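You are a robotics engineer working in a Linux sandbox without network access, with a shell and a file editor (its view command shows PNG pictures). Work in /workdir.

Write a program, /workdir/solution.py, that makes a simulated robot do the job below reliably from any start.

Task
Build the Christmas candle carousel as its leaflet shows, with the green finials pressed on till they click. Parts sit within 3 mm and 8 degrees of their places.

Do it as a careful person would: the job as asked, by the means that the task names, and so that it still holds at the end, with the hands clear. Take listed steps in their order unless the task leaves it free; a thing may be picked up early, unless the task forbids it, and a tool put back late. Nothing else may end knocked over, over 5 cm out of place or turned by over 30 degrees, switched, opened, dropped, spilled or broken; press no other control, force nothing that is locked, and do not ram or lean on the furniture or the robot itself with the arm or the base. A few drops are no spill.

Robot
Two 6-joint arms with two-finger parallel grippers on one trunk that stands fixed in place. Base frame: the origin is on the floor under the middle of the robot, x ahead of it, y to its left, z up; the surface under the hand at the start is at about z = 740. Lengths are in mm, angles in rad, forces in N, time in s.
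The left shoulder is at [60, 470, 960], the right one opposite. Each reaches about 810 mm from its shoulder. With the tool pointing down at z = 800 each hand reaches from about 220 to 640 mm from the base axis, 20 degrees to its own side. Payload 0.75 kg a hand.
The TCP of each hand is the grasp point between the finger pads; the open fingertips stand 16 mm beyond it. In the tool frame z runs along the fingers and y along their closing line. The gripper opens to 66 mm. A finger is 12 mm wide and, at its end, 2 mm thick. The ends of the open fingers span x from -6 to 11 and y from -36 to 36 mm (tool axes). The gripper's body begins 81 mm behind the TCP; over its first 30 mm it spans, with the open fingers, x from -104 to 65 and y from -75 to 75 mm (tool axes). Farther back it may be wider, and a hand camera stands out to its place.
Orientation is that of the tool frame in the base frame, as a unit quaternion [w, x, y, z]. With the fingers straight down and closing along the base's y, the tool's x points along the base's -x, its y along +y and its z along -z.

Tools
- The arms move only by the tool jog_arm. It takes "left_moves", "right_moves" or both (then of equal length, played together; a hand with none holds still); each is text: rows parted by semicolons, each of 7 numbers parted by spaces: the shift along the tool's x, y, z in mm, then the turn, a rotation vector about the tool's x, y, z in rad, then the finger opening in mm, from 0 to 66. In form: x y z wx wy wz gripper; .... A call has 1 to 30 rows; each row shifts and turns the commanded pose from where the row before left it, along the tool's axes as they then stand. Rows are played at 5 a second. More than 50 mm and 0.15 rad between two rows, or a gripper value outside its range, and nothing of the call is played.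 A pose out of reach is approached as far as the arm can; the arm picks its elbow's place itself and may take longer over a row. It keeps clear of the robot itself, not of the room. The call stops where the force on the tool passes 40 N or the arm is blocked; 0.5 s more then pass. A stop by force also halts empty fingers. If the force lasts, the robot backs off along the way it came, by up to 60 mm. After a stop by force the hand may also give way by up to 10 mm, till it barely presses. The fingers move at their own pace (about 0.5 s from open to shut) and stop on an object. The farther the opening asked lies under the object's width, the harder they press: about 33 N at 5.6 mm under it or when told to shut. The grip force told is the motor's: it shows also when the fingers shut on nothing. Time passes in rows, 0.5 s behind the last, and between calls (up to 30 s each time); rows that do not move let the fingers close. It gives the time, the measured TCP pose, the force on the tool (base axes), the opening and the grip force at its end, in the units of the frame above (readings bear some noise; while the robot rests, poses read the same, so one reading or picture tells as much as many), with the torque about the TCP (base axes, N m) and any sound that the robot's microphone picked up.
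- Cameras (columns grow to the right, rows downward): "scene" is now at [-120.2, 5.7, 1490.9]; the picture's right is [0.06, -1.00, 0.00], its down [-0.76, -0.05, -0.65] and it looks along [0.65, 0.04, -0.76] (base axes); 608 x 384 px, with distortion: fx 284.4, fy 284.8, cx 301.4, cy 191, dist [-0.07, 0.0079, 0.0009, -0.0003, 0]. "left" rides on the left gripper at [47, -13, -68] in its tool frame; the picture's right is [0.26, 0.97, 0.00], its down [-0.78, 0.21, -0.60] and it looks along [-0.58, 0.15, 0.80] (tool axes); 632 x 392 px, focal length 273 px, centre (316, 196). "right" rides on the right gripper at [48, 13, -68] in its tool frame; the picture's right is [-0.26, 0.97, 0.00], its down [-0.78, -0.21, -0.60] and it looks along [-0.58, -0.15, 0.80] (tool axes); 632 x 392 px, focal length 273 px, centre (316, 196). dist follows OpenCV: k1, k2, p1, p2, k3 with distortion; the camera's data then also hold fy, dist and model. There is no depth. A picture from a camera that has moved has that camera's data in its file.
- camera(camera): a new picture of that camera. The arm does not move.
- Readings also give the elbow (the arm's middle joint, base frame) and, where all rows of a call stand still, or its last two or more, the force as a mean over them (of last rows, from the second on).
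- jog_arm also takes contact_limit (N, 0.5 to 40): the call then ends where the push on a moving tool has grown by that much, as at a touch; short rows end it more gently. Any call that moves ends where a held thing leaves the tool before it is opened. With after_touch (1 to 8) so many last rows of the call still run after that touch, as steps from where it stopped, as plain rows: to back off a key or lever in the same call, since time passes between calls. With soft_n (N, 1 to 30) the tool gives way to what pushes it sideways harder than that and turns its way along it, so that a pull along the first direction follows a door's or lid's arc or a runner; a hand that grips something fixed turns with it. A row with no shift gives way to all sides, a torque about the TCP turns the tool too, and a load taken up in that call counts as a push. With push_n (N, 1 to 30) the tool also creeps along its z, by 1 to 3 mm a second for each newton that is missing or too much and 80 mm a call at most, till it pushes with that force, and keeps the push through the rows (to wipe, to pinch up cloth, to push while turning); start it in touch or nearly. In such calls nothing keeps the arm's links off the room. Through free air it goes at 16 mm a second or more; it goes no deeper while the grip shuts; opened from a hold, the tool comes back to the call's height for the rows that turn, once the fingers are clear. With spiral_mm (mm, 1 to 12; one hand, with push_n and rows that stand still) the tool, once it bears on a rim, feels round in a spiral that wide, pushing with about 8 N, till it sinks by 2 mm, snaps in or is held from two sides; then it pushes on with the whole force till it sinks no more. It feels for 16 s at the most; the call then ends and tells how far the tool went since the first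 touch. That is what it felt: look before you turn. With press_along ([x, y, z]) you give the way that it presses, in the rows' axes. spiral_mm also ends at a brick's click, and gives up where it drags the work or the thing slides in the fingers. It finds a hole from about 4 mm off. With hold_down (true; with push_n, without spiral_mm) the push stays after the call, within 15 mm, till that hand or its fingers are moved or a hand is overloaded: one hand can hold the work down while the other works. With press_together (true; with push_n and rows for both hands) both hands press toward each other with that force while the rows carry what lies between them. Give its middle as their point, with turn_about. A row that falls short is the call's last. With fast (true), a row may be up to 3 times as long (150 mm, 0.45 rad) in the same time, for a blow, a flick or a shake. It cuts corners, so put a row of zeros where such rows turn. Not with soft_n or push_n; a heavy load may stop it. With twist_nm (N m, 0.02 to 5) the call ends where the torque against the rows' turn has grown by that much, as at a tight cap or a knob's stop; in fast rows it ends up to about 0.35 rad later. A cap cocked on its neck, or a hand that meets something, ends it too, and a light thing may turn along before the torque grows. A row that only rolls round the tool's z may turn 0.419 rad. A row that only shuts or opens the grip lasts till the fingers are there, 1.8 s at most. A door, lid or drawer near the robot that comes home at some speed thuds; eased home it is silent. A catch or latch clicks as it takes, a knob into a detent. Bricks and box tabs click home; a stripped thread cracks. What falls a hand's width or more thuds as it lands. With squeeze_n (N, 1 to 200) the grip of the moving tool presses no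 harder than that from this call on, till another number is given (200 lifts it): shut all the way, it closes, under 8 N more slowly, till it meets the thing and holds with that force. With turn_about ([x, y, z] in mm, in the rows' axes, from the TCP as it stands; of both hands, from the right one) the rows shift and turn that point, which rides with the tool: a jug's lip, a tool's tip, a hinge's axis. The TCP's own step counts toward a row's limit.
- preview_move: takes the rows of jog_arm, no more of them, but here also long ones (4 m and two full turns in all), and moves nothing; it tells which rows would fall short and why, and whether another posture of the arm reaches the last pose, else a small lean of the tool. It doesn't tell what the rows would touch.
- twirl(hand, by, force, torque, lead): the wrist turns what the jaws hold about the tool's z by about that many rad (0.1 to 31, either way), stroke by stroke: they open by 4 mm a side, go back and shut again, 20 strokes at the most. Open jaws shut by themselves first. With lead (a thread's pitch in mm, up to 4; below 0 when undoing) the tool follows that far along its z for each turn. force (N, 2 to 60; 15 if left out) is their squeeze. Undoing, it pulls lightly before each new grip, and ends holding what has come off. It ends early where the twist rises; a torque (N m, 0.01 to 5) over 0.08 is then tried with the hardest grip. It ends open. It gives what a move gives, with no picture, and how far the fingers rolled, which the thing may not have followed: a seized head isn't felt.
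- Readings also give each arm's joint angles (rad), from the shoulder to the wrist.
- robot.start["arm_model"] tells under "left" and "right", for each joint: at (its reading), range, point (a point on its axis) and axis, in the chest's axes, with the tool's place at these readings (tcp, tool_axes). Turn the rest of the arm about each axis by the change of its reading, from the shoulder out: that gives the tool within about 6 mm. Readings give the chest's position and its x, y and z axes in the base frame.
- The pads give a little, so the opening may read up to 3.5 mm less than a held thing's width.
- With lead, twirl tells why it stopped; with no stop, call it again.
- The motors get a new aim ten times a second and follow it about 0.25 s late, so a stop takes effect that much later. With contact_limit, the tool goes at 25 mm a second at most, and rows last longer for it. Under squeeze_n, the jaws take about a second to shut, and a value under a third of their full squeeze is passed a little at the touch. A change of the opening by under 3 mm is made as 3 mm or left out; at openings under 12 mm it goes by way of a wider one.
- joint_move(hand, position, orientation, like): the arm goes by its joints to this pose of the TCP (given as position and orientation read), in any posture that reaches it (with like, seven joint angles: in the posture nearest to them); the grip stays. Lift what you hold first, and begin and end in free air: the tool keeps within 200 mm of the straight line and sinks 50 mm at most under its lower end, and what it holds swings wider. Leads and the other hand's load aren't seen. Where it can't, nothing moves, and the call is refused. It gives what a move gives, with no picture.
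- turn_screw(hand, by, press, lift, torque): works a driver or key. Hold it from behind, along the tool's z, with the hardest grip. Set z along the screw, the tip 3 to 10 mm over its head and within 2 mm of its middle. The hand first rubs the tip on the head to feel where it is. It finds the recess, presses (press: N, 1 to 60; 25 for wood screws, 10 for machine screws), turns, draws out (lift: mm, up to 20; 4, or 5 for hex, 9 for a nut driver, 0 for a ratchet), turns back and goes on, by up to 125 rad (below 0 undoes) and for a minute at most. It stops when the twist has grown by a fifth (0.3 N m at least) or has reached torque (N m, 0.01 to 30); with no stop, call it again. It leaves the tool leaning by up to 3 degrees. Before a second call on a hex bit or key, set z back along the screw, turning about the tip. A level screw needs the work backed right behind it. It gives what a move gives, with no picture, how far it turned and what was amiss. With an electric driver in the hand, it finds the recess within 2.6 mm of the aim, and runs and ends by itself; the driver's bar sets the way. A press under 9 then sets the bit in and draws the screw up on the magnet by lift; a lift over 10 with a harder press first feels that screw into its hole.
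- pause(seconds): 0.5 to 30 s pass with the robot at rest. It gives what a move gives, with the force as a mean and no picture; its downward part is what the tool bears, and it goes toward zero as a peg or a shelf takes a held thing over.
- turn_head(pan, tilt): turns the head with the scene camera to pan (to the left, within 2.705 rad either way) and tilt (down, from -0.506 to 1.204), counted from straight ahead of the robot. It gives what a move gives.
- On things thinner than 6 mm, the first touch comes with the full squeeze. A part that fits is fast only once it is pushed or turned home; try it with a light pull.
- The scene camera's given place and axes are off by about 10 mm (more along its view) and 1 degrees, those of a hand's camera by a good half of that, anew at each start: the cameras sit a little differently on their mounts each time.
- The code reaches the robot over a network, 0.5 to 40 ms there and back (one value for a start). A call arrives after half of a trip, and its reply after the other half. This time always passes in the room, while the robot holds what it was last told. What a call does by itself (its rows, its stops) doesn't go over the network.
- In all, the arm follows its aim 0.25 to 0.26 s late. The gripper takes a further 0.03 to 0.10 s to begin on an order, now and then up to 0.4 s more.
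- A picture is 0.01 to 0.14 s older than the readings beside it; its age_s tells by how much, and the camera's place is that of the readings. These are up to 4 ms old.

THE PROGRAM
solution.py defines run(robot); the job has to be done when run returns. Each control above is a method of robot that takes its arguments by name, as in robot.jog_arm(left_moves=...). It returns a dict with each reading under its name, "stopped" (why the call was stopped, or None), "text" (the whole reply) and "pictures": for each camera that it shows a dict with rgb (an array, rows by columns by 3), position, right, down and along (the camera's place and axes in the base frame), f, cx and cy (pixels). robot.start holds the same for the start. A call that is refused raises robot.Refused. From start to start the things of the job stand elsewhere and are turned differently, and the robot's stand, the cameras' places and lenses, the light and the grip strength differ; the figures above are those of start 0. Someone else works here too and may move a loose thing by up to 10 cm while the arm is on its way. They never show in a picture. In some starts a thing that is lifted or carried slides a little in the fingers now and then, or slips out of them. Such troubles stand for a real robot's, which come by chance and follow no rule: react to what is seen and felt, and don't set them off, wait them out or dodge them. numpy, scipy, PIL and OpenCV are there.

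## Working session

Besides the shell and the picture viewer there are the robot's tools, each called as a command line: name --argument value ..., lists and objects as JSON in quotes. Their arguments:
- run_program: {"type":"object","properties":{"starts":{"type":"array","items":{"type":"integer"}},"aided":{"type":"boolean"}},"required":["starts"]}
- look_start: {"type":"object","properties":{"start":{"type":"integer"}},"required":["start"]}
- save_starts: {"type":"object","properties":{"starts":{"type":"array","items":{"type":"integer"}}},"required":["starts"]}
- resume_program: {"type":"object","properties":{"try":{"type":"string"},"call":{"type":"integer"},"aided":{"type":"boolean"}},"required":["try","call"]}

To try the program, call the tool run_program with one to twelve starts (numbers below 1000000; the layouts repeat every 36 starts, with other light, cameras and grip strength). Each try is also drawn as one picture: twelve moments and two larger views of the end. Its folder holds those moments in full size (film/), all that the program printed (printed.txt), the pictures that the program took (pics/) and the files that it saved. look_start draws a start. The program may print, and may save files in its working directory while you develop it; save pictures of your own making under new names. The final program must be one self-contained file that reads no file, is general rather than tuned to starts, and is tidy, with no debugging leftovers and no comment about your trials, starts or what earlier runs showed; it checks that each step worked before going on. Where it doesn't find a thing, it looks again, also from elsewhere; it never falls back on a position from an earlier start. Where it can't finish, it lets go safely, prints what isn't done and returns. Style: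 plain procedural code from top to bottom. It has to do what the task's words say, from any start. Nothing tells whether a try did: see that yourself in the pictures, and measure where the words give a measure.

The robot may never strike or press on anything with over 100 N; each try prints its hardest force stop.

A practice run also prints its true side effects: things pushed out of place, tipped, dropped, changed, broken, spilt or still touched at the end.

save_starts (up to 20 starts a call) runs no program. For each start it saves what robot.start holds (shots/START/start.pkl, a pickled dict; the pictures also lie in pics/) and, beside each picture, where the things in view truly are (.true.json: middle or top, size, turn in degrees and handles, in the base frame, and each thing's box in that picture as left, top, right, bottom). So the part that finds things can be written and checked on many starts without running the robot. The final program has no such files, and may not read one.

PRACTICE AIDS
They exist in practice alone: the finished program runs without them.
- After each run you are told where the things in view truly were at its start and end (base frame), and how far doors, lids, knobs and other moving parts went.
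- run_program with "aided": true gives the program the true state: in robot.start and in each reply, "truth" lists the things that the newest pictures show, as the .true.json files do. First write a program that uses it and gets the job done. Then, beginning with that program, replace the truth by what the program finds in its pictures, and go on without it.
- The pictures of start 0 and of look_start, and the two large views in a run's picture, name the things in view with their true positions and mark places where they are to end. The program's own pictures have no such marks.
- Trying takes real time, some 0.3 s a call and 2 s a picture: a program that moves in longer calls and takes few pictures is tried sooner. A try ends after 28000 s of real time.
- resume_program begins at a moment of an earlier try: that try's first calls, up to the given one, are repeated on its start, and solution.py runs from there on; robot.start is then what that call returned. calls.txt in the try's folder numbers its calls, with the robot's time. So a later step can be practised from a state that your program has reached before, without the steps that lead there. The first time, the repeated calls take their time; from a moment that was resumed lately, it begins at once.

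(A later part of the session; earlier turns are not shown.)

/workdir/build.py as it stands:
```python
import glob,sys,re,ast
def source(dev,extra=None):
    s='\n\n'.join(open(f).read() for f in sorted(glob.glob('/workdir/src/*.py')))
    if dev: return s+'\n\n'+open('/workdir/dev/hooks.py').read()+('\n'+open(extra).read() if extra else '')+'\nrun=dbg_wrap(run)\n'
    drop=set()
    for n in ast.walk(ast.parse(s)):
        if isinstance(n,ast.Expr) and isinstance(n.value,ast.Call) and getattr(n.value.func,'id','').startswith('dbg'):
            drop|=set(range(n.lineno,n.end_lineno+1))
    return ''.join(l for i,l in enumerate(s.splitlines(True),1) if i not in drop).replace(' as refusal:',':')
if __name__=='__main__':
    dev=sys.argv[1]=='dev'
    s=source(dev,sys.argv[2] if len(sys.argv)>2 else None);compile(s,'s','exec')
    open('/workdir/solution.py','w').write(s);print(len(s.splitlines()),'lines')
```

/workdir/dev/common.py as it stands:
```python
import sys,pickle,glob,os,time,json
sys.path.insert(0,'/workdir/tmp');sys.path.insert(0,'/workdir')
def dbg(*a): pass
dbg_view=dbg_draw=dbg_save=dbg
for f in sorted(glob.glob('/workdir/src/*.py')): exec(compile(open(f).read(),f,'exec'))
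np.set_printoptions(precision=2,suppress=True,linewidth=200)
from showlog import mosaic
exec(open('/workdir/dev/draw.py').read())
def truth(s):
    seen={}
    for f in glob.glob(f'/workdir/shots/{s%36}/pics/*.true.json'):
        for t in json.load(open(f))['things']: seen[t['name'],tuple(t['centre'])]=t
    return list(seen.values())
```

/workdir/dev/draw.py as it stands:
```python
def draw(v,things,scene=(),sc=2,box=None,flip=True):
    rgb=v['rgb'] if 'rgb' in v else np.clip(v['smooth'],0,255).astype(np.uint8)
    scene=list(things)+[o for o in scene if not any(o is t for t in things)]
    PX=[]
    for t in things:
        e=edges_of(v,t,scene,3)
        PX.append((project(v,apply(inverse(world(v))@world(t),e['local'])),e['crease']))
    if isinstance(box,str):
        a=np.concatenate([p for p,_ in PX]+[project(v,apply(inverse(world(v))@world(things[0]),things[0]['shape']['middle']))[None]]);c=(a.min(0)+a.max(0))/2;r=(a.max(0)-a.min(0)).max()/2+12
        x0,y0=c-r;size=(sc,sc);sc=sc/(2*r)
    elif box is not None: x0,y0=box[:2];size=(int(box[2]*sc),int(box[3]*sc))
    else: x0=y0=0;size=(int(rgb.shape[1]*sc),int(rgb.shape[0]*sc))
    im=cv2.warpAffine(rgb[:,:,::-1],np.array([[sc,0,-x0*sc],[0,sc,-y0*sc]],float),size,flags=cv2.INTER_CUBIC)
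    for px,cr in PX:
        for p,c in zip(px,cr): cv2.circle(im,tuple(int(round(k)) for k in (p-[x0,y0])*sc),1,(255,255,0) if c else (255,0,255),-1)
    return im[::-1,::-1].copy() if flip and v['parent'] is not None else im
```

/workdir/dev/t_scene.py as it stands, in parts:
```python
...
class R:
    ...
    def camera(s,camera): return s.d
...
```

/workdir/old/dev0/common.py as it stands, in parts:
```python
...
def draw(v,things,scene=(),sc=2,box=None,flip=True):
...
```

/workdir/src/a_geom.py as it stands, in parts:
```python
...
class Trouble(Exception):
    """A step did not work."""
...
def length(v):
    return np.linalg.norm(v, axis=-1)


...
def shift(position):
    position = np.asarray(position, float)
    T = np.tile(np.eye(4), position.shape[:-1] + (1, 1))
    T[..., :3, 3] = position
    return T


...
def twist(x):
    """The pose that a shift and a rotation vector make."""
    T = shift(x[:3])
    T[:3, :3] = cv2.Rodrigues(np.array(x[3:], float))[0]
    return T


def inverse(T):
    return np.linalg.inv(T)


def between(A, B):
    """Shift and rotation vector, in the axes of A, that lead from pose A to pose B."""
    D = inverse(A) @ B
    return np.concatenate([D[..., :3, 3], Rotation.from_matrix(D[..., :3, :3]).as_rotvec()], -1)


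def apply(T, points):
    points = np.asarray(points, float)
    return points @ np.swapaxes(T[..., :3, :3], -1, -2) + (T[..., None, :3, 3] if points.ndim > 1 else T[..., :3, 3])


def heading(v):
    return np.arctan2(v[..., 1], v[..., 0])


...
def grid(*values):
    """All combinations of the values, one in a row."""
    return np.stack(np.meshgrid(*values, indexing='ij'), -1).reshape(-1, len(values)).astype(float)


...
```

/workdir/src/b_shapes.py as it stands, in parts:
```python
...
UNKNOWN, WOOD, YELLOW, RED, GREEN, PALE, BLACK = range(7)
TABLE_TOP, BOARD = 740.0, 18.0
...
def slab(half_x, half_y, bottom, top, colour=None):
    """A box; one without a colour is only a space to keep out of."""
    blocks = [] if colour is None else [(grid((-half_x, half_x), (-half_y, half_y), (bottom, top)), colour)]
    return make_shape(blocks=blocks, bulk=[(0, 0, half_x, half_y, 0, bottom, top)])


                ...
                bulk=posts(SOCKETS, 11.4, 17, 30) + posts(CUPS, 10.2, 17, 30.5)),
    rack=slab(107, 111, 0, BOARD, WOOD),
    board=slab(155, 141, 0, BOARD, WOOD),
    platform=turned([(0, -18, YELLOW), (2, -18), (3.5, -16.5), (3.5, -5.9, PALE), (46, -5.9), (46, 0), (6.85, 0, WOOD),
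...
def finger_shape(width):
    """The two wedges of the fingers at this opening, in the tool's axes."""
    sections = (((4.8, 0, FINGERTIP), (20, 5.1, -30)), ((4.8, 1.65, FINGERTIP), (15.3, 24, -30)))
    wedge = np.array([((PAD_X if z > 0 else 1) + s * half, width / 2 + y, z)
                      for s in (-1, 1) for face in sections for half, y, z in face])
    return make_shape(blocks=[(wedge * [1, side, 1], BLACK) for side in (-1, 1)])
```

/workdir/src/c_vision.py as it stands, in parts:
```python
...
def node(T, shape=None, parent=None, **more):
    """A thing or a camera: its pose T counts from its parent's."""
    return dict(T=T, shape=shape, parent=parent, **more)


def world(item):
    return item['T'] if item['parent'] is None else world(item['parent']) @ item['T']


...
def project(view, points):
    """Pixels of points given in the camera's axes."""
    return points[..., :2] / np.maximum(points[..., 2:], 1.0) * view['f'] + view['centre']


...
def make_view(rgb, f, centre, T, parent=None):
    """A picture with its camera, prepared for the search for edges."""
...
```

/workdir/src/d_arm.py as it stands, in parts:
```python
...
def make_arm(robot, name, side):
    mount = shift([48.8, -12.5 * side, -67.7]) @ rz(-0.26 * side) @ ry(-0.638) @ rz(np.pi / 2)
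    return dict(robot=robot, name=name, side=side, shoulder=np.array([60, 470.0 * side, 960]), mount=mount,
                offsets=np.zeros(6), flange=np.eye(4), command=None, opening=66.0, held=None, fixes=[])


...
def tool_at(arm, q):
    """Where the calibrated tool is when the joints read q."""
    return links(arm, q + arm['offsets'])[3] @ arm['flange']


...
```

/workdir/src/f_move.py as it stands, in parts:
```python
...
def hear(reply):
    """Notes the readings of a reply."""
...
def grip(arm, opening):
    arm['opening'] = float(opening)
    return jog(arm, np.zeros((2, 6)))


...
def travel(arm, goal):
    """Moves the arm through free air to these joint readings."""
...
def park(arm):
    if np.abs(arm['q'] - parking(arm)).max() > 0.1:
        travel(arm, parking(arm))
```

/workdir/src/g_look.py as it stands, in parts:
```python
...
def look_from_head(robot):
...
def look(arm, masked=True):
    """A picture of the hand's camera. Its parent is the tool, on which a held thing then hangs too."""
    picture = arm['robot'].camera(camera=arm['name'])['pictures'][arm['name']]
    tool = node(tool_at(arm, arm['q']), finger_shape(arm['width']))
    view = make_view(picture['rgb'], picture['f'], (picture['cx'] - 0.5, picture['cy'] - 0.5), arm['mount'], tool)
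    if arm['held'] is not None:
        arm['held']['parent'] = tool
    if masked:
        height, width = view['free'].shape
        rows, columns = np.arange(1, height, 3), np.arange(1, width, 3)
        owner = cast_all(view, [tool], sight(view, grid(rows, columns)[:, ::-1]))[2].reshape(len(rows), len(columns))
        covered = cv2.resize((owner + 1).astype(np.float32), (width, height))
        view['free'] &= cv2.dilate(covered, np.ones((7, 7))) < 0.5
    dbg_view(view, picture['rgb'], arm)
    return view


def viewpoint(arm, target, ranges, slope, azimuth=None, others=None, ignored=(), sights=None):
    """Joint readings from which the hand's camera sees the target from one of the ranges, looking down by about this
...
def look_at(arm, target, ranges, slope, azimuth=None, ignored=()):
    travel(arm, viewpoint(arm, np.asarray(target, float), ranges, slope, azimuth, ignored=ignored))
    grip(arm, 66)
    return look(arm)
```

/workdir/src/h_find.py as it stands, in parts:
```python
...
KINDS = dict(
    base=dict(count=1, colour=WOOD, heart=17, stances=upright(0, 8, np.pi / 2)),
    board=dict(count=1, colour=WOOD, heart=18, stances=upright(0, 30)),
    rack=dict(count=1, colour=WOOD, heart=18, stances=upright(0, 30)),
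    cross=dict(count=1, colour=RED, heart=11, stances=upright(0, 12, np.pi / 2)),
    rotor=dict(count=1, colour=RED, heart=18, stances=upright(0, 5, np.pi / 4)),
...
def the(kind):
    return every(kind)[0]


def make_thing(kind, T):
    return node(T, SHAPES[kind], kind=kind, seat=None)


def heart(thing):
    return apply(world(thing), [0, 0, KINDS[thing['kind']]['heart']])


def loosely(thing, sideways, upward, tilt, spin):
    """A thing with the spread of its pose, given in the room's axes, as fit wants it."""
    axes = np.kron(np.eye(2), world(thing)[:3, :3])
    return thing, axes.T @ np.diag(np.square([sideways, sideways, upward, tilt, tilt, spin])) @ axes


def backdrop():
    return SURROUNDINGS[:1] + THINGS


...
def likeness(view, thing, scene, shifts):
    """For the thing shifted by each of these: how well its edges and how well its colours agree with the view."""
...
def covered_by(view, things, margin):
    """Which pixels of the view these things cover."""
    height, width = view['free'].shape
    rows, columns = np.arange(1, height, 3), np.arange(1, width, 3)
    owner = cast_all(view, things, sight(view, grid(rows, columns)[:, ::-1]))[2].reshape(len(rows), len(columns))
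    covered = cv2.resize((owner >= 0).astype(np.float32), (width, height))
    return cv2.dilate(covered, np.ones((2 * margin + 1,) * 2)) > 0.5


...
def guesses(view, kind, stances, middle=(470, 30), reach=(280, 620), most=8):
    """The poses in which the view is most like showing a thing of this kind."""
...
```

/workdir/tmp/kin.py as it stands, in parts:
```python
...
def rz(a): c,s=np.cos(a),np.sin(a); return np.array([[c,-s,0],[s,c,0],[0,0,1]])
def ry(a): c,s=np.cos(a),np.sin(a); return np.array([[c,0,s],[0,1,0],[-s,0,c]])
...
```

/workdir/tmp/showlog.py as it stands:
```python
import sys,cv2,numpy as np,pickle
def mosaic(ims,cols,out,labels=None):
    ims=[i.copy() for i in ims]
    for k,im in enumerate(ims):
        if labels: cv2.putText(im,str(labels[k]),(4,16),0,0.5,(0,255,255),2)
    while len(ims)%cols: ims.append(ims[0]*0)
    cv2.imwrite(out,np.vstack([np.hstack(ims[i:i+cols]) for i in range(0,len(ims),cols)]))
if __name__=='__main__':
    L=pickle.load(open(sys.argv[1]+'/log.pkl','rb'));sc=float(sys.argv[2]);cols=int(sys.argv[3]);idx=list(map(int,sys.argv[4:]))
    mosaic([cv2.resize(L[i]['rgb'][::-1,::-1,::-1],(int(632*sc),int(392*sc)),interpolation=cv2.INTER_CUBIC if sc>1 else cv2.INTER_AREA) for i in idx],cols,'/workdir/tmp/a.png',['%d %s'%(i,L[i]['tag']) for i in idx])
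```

View /workdir/tmp/a.png

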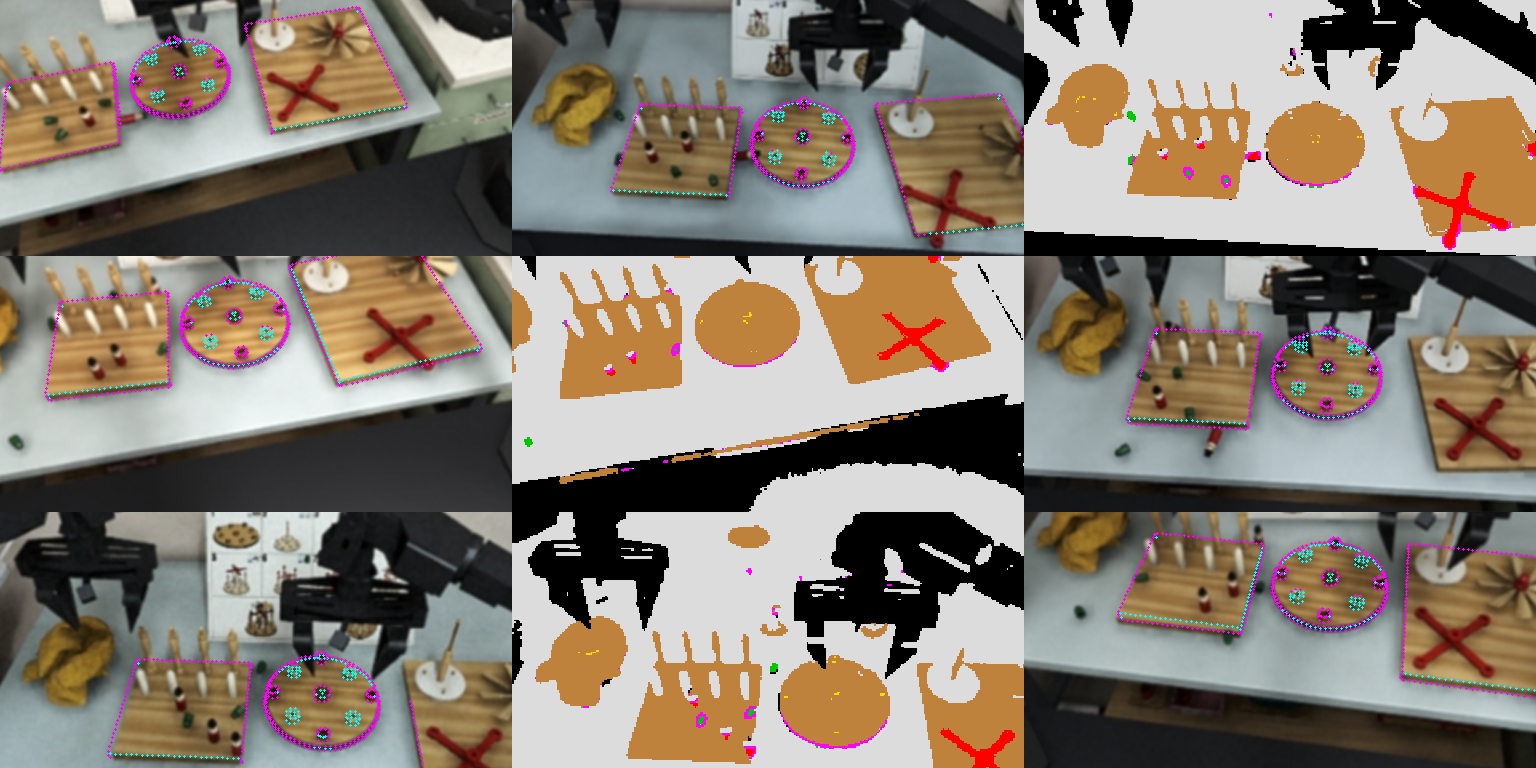

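```bash
cd /workdir && python3 - <<'E'
s=open('src/g_look.py').read()
i=s.index("        height, width = view['free'].shape");j=s.index("    dbg_view(view, picture")
s=s[:i]+"        view['free'] &= ~covered_by(view, [tool], 3)\n"+s[j:]
open('src/g_look.py','w').write(s)
s=open('src/b_shapes.py').read().replace('slab(107, 111,','slab(105, 109,').replace('slab(155, 141,','slab(151.5, 138,')
open('src/b_shapes.py','w').write(s)
E
cat >> src/h_find.py <<'E'


def seek(view, thing, sideways, upward=0, spins=(0,)):
    """The pose near a thing's own at which the view is most like showing it."""
    T = world(thing)
    step = max(2 * length(T[:3, 3] - world(view)[:3, 3]) / view['f'], sideways / 14)
    across = np.arange(-sideways, sideways + step / 2, step)
    shifts = grid(across, across, np.linspace(-upward, upward, 2 * int(upward / step / 2) + 1))
    best, best_score = T, 0
    for spin in spins:
        trial = node(shift(T[:3, 3]) @ rz(spin) @ shift(-T[:3, 3]) @ T, thing['shape'])
        edges, colours = likeness(view, trial, [other for other in backdrop() if other is not thing], shifts)
        score = edges * colours ** 2 * (1 - 0.1 * (length(shifts) / sideways) ** 2)
        if score.max() > best_score:
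            best, best_score = shift(shifts[score.argmax()]) @ trial['T'], score.max()
    return best
E
cat > src/i_calibrate.py <<'E'
# ---------------------------------------------------------------- calibrating the arms

def find_layout(robot):
    """Finds the base and the boards with the head's camera."""
    SURROUNDINGS[:] = [node(shift([560, 0, TABLE_TOP]), slab(400, 900, -40, 0, PALE)),
                       node(shift([0, 0, TABLE_TOP]), slab(175, 560, 0, 160))]
    SURROUNDINGS.extend(node(shift(arm['shoulder']), slab(60, 60, -80, 45)) for arm in ARMS)
    SURROUNDINGS.append(node(shift([560, 0, TABLE_TOP]), slab(130, 600, 0, 180)))
    for arm in ARMS:
        park(arm)
    for pan, tilt in ((0, 0.85), (0.2, 0.75), (-0.2, 0.95)):
        hear(robot.turn_head(pan=pan, tilt=tilt))
        view = look_from_head(robot)
        THINGS.clear()
        for kind in ('board', 'base', 'rack'):
            unused = dict(view, free=view['free'] & ~covered_by(view, THINGS, 0))
            for score, T in guesses(unused, kind, KINDS[kind]['stances'], most=1):
                if score > 0.2:
                    THINGS.append(make_thing(kind, T))
                    fit([view], THINGS[-1:], [loosely(THINGS[-1], 10, 0.1, 0.001, 0.1)], backdrop(), (3, 3, 2))
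        if len(THINGS) == 3:
            return view
    raise Trouble('the base and the boards are not to be seen')


def find_mount(arm):
    """Finds where the camera sits on the hand from how it sees the fingers; tells whether they were clear."""
    view = look(arm, masked=False)
    tool = view['parent']
    shifts = grid(np.arange(-10, 11, 1.5), np.arange(-10, 11, 1.5), np.arange(-26, 27, 2))
    edges, colours = likeness(view, tool, [], -shifts @ world(view)[:3, :3].T)
    view['T'] = view['T'] @ shift(shifts[np.argmax(edges * colours)])
    fit([view], [tool], [(view, [5, 5, 5, 0.006, 0.006, 0.006])], reaches=(8, 6, 4, 3, 2, 2))
    dbg('mount', arm['name'], between(arm['mount'], view['T']) * [1, 1, 1, 1e3, 1e3, 1e3], tool['share'])
    dbg_draw('fingers', [view], [tool])
    if tool['share'] > 0.3:
        arm['mount'] = view['T']
    return tool['share'] > 0.3


def take_fix(arm, view):
    """Notes where the tool stands to the base, as this view shows it."""
    base, tool = the('base'), view['parent']
    unsure = len(arm['fixes']) < 3
    T = seek(view, base, 56, 24, (-0.08, 0, 0.08)) if unsure else seek(view, base, 20, 8)
    tool['T'] = base['T'] @ inverse(T) @ tool['T']
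    for reaches in ((12, 10, 8, 6), (6, 4, 3, 2, 2)):
        spread = fit([view], [base], [(tool, [20, 20, 20, 0.08, 0.08, 0.08])], backdrop(), reaches)
    dbg('fix', arm['name'], base['share'], between(tool_at(arm, arm['q']), tool['T']) * [1, 1, 1, 1e3, 1e3, 1e3])
    dbg_draw('fix', [view], [base])
    if base['share'] > 0.55:
        spread = 4 * spread + np.diag(np.square([1, 1, 1, 0.003, 0.003, 0.003]))
        arm['fixes'].append((arm['q'], inverse(base['T']) @ tool['T'], inverse(np.linalg.cholesky(spread))))


def solve_fixes():
    """Finds the joints' offsets and the place of the base that best explain all fixes."""
    base = the('base')
    start = base['T']
    spread = np.r_[np.tile([0.01, 0.015, 0.015, 0.05, 0.05, 0.05, 1.5, 1.5, 1.5, 0.008, 0.008, 0.008], 2), 30, 30, 0.1]

    def misses(x):
        values = x * spread
        base['T'] = start @ shift([values[24], values[25], 0]) @ rz(values[26])
        found = [x]
        for arm, own in zip(ARMS, values[:24].reshape(2, 12)):
            arm.update(offsets=own[:6], flange=twist(own[6:]))
            if arm['fixes']:
                q, seen, weight = map(np.array, zip(*arm['fixes']))
                found.append((weight @ between(base['T'] @ seen, tool_at(arm, q))[..., None]).ravel())
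        return np.concatenate(found)

    misses(least_squares(misses, np.zeros(27), loss='soft_l1', f_scale=2.5, max_nfev=25).x)


def calibrate(arm):
    """Looks at the base from several sides; returns the views with the joint readings of each."""
    middle = heart(the('base'))
    outward = heading(middle - arm['shoulder'])
    views, mounted = [], False
    for slope, aside in ((0.9, 0), (0.9, 0.9), (0.9, -0.9), (1.3, 0), (0.6, 0.5), (1.3, 1.4), (1.1, 0.4), (0.7, -0.4)):
        if len(arm['fixes']) < 6:
            travel(arm, viewpoint(arm, middle, (250, 300, 350), slope, outward + arm['side'] * aside))
            grip(arm, 66)
            mounted = mounted or find_mount(arm)
            if mounted:
                views.append((look(arm), arm, arm['q']))
                take_fix(arm, views[-1][0])
                solve_fixes()
    dbg('offsets', arm['name'], arm['offsets'] * 1e3, between(np.eye(4), arm['flange']), the('base')['T'][:3, 3])
    if len(arm['fixes']) < 4:
        raise Trouble('the %s arm could not be calibrated' % arm['name'])
    return views
E
cat > src/z_main.py <<'E'
def run(robot):
    pass
E
cat > dev/hooks.py <<'E'
import pickle,traceback,time,os
np.set_printoptions(precision=2,suppress=True,linewidth=220)
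DBG=dict(log=[],views=[],draws=[],calls=0,t=0,states=[],moves=[])
def dbg(*a):
    if not a or a[0] is None or a[0] is False or a[0] is np.False_: return
    if len(a)==1 and isinstance(a[0],tuple): a=a[0]
    DBG['log'].append('[c%d v%d] '%(DBG['calls'],len(DBG['views'])-1)+' '.join('%.2f'%x if isinstance(x,(float,np.floating)) else str(x) for x in a))
def dbg_view(view,rgb,arm):
    view['id']=len(DBG['views'])
    DBG['views'].append(dict(jpg=cv2.imencode('.png',rgb)[1],f=view['f'],centre=view['centre'],T=world(view),arm=arm and arm['name'],q=arm and arm['q'],width=arm and arm['width'],mount=arm and arm['mount'],command=arm and arm['command'],call=DBG['calls']))
def dbg_draw(tag,views,things):
    DBG['draws'].append(dict(tag=tag,views=[(v['id'],world(v)) for v in views],things=[(t.get('kind'),world(t)) for t in things],scene=[(t['kind'],world(t)) for t in THINGS if not any(t is o for o in things)]))
def dbg_state():
    return pickle.dumps(([{k:v for k,v in a.items() if k!='robot'} for a in ARMS],THINGS,SURROUNDINGS))
def dbg_save(tag):
    DBG['states'].append((tag,DBG['calls'],dbg_state()));dbg('SAVE',tag)
class DbgRobot:
    def __init__(s,r): s.r=r;s.start=r.start;s.Refused=r.Refused
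    def __getattr__(s,n):
        def f(**k):
            DBG['calls']+=1
            r=getattr(s.r,n)(**k)
            if 'time' in r: DBG['t']=r['time']
            DBG['moves'].append((n,k,{a:b for a,b in r.items() if a!='pictures'}))
            return r
        return f
def dbg_wrap(run):
    def f(robot):
        t0=time.time()
        try: run(DbgRobot(robot))
        except Exception: dbg(traceback.format_exc());print(traceback.format_exc()[-600:])
        dbg('END calls',DBG['calls'],'robot s',DBG['t'],'real',time.time()-t0,'cpu',time.process_time());print(DBG['log'][-1])
        dbg_save('end')
        open('log.txt','w').write('\n'.join(DBG['log'])+'\n');pickle.dump(DBG,open('log.pkl','wb'))
    return f
E
cat > dev/x_survey.py <<'E'
def run(robot):
    ARMS[:]=[make_arm(robot,'left',1),make_arm(robot,'right',-1)]
    hear(robot.start)
    find_layout(robot)
    b=heart(the('base'))
    SURROUNDINGS[-1]=node(shift([b[0]+150,b[1],TABLE_TOP])@ry(0.2)@shift([100,0,0]),slab(100,900,0,400))
    SURROUNDINGS.append(node(the('rack')['T'],slab(125,130,0,140)))
    SURROUNDINGS.append(node(the('board')['T'],slab(160,150,0,180)))
    for arm,flat in zip(ARMS,('rack','board')):
        calibrate(arm)
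        c=heart(the(flat))
        for d,slope,az in (((-60,0),1.4,0),((30,-70),1.4,0),((30,100),1.4,0),((0,0),0.8,0),((40,0),0.9,-0.9*arm['side']))[::1 if flat=='rack' else 3]:
            look_at(arm,c+[*d,0],(230,270,310),slope,az)
        park(arm)
E
python3 build.py dev dev/x_survey.py
```

```text
1115 lines
```

run_program --starts '[1]'

```text
start 1: the program ran to its end; ended at 73 s after 70 calls; force stops 0; side effects: none; picture: runs/010_start1/film.png
truly, at the start (base frame, mm): turned pillar middle [536.0, 436.0, 811.0], turned -90.0 degrees; carousel candle middle [482.0, 436.0, 782.0], turned -90.0 degrees; turned pillar middle [536.0, 382.0, 811.0], turned -90.0 degrees; carousel candle middle [482.0, 382.0, 782.0], turned -90.0 degrees; turned pillar middle [536.0, 328.0, 811.0], turned -90.0 degrees; carousel candle middle [482.0, 328.0, 782.0], turned -90.0 degrees; turned pillar middle [536.0, 274.0, 811.0], turned -90.0 degrees; carousel candle middle [482.0, 274.0, 782.0], turned -90.0 degrees; carol singer middle [575.0, 210.0, 749.0], turned -155.0 degrees; carol singer middle [320.0, 417.0, 749.0], turned 112.0 degrees; carol singer middle [569.0, 351.0, 765.0], turned -18.0 degrees; carousel platform middle [537.0, -100.0, 831.0], turned -84.0 degrees; red top cross middle [346.0, -179.0, 769.0], turned 10.0 degrees; wooden rotor middle [533.0, -294.0, 776.0], turned 172.0 degrees; green finial middle [327.0, 451.0, 748.0], turned 167.0 degrees; green finial middle [392.0, 339.0, 766.0], turned 85.0 degrees
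truly, at the end (base frame, mm): turned pillar middle [536.0, 436.0, 811.0], turned -90.0 degrees; carousel candle middle [482.0, 436.0, 782.0], turned -90.0 degrees; turned pillar middle [536.0, 382.0, 811.0], turned -90.0 degrees; carousel candle middle [482.0, 382.0, 782.0], turned -90.0 degrees; turned pillar middle [536.0, 328.0, 811.0], turned -90.0 degrees; carousel candle middle [482.0, 328.0, 782.0], turned -90.0 degrees; turned pillar middle [536.0, 274.0, 811.0], turned -90.0 degrees; carousel candle middle [482.0, 274.0, 782.0], turned -90.0 degrees; carol singer middle [575.0, 210.0, 749.0], turned -155.0 degrees; carol singer middle [320.0, 417.0, 749.0], turned 112.0 degrees; carol singer middle [569.0, 351.0, 765.0], turned -18.0 degrees; carousel platform middle [537.0, -100.0, 831.0], turned -84.0 degrees; red top cross middle [346.0, -179.0, 769.0], turned 10.0 degrees; wooden rotor middle [533.0, -294.0, 776.0], turned 172.0 degrees; green finial middle [327.0, 451.0, 748.0], turned 167.0 degrees; green finial middle [392.0, 339.0, 766.0], turned 85.0 degrees
[c70 v21] END calls 70 robot s 72.80 real 68.36 cpu 11.49
```

```bash
cd /workdir && cat runs/010_start1/log.txt && cat >> dev/common.py <<'E'
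def rundir(r):
    if '_' not in str(r): return sorted(glob.glob(f'/workdir/runs/*_start{r}'))[-1]
    a,b=r.split('_');return glob.glob(f'/workdir/runs/{int(a):03d}_*start{b}')[0]
def load(r):
    global D
    D=pickle.load(open(rundir(r)+'/log.pkl','rb'));return D
def restore(k=-1):
    if isinstance(k,str): k=[i for i,s in enumerate(D['states']) if s[0].startswith(k)][-1]
    a,t,s=pickle.loads(D['states'][k][2]);ARMS[:]=a;THINGS[:]=t;SURROUNDINGS[:]=s
    for t in THINGS: t['shape']=SHAPES[t['kind']]
def getview(i,T=None):
    d=D['views'][i];rgb=cv2.imdecode(d['jpg'],1)
    if d['arm'] is None: v=make_view(rgb,d['f'],d['centre'],d['T'] if T is None else T)
    else:
        if isinstance(T,str): T=tool_at(ARMS[d['arm']=='right'],d['q'])@d['mount']
        tool=node((d['T'] if T is None else T)@inverse(d['mount']),finger_shape(d['width']))
        v=make_view(rgb,d['f'],d['centre'],d['mount'],tool);v['free']&=~covered_by(v,[tool],3)
    v['rgb']=rgb;v['id']=i;return v
E
cat > dev/show.py <<'E'
# show.py run scale cols view ids...   (scale>5: crop round the first thing; suffix r = raw)
from common import *
D=load(sys.argv[1]);sc=float(sys.argv[2]);ims=[];labels=[]
for a in sys.argv[4:]:
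    i=int(a.rstrip('r'));dr=[d for d in D['draws'] if any(k==i for k,_ in d['views'])]
    if dr:
        d=dr[-1];v=getview(i,dict(d['views'])[i])
        if d['tag']=='fingers': v['free'][:]=True
        mk=lambda L:[node(T,SHAPES[k] if k else v['parent']['shape']) for k,T in L]
        th=mk(d['things']);box=None;s=sc
        if sc>5:
            c=apply(inverse(world(v))@th[0]['T'],th[0]['shape']['middle']);r=(th[0]['shape']['reach']+15)*v['f']/max(c[2],50);c=project(v,c);s=sc/(2*r);box=(c[0]-r,c[1]-r,2*r+1e-6,2*r+1e-6)
        ims.append(draw(v,[] if a[-1]=='r' else th,mk(d['scene']),s,box));labels.append(f"{i} {d['tag']}")
    else:
        v=getview(i);ims.append(draw(v,[],[],sc) if sc<5 else draw(v,[],[],sc/392,(120,0,392.001,392.001)));labels.append(str(i))
ims=[cv2.resize(m,ims[0].shape[1::-1]) for m in ims]
mosaic(ims,int(sys.argv[3]),'/workdir/tmp/a.png',labels)
E
export OMP_NUM_THREADS=1; python3 dev/show.py 1 0.6 4 0 1 2 3 4 5 6 7 8 9 10 11 12 14 20 21
```

```text
[c7 v1] mount left [  2.02   0.98  -1.76 -13.75   3.76  11.03] 0.49
[c8 v2] fix left 0.89 [ -7.84  48.7    2.44  30.09  46.95 -12.64]
[c11 v3] fix left 0.89 [-0.06 -1.16 -0.43  5.69 -2.22  0.23]
[c14 v4] fix left 0.84 [ 0.13  0.4  -0.28 -2.99  1.56  1.71]
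[c17 v5] fix left 0.85 [ 0.    0.82  0.12  1.32  0.47 -0.57]
[c20 v6] fix left 0.88 [-1.2  -1.03  0.92  3.45 -5.1  -0.45]
[c23 v7] fix left 0.90 [-0.39  0.39 -0.29 -2.19  2.17 -0.89]
[c23 v7] offsets left [ -0.01   8.88  -8.38 -16.42  42.09 -10.03] [ 0.58 -0.12  0.61  0.01  0.01 -0.  ] [476.93 105.85 740.  ]
[c43 v13] mount right [-4.34 -2.96 -0.05  5.35 -6.75 23.39] 0.40
[c44 v14] fix right 0.91 [  2.2    3.09   9.6   33.79 -31.09 -46.58]
[c47 v15] fix right 0.88 [-0.08 -3.7  -1.87  3.86 -3.57  5.92]
[c51 v16] fix right 0.90 [-0.95  3.07  1.76  8.85 -8.31 -5.95]
[c54 v17] fix right 0.90 [ 0.64  1.42  1.79  6.56 -2.72 -3.27]
[c58 v18] fix right 0.90 [-0.32 -2.36 -0.58 -1.31  0.55  5.02]
[c61 v19] fix right 0.87 [-0.37 -1.38 -0.16 -0.67  0.45  3.76]
[c61 v19] offsets right [ 12.95  19.88  -7.19 -37.16 -22.02 -22.34] [-1.97 -1.28  2.23  0.   -0.01 -0.  ] [481.54 110.95 740.  ]
[c70 v21] END calls 70 robot s 72.80 real 68.36 cpu 11.49
[c70 v21] SAVE end
```

View /workdir/tmp/a.png

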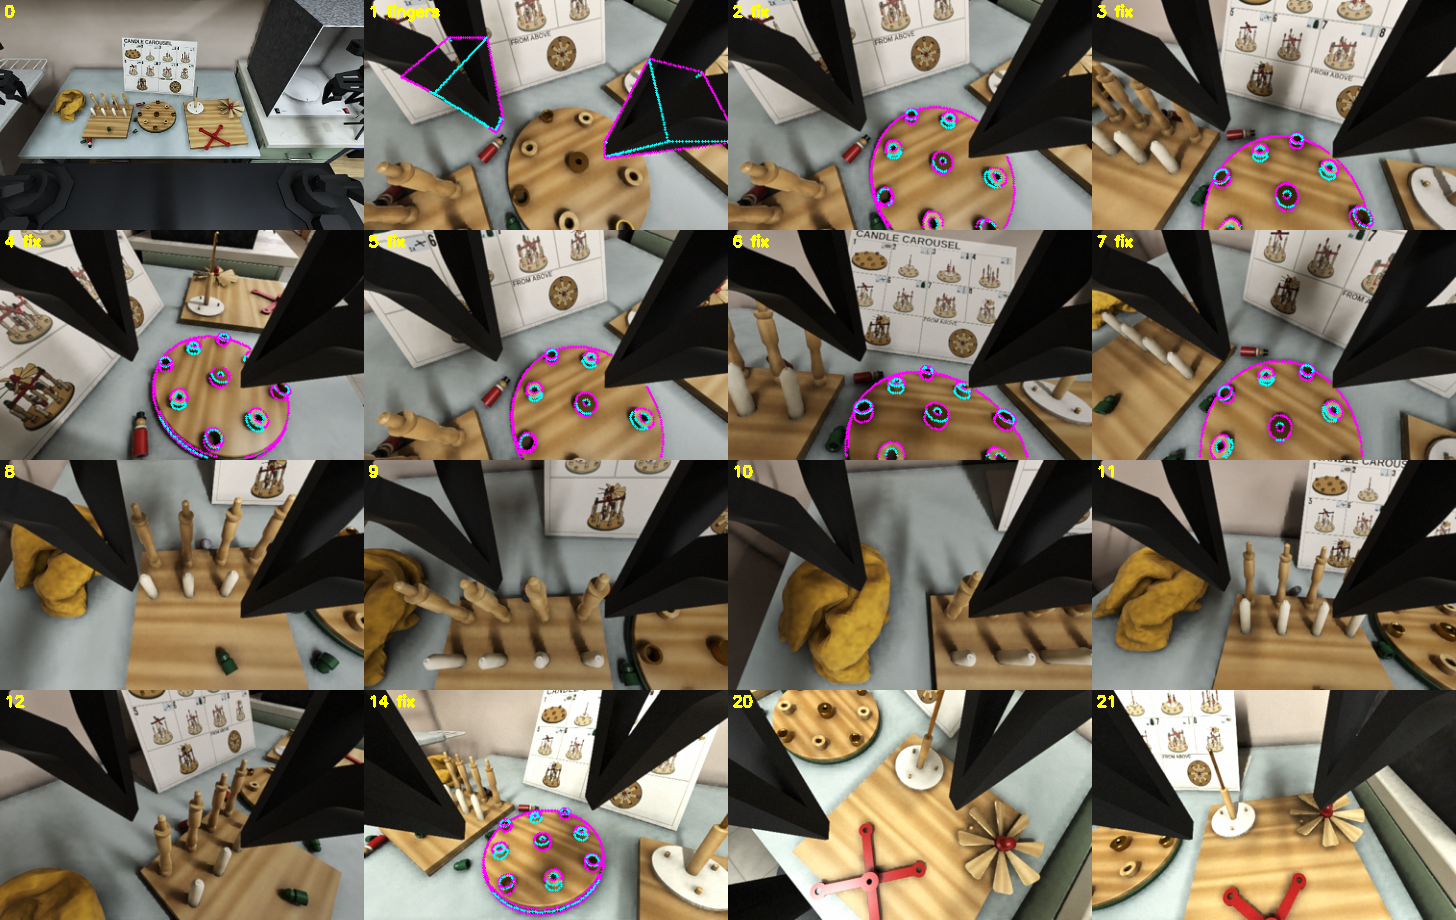

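```bash
cd /workdir && sed -i 's/(((-60,0),1.4,0),((30,-70),1.4,0),((30,100),1.4,0),((0,0),0.8,0),((40,0),0.9,-0.9\*arm\[.side.\]))/(((-60,0),1.4,0),((80,-70),1.4,0),((30,120),1.4,0),((0,0),0.8,0),((110,0),0.9,-1.4),((-140,40),1.4,0))/' dev/x_survey.py && grep -n "1.4,0" dev/x_survey.py && python3 build.py dev dev/x_survey.py
```

```text
12:        for d,slope,az in (((-60,0),1.4,0),((80,-70),1.4,0),((30,120),1.4,0),((0,0),0.8,0),((110,0),0.9,-1.4),((-140,40),1.4,0))[::1 if flat=='rack' else 3]:
1115 lines
```

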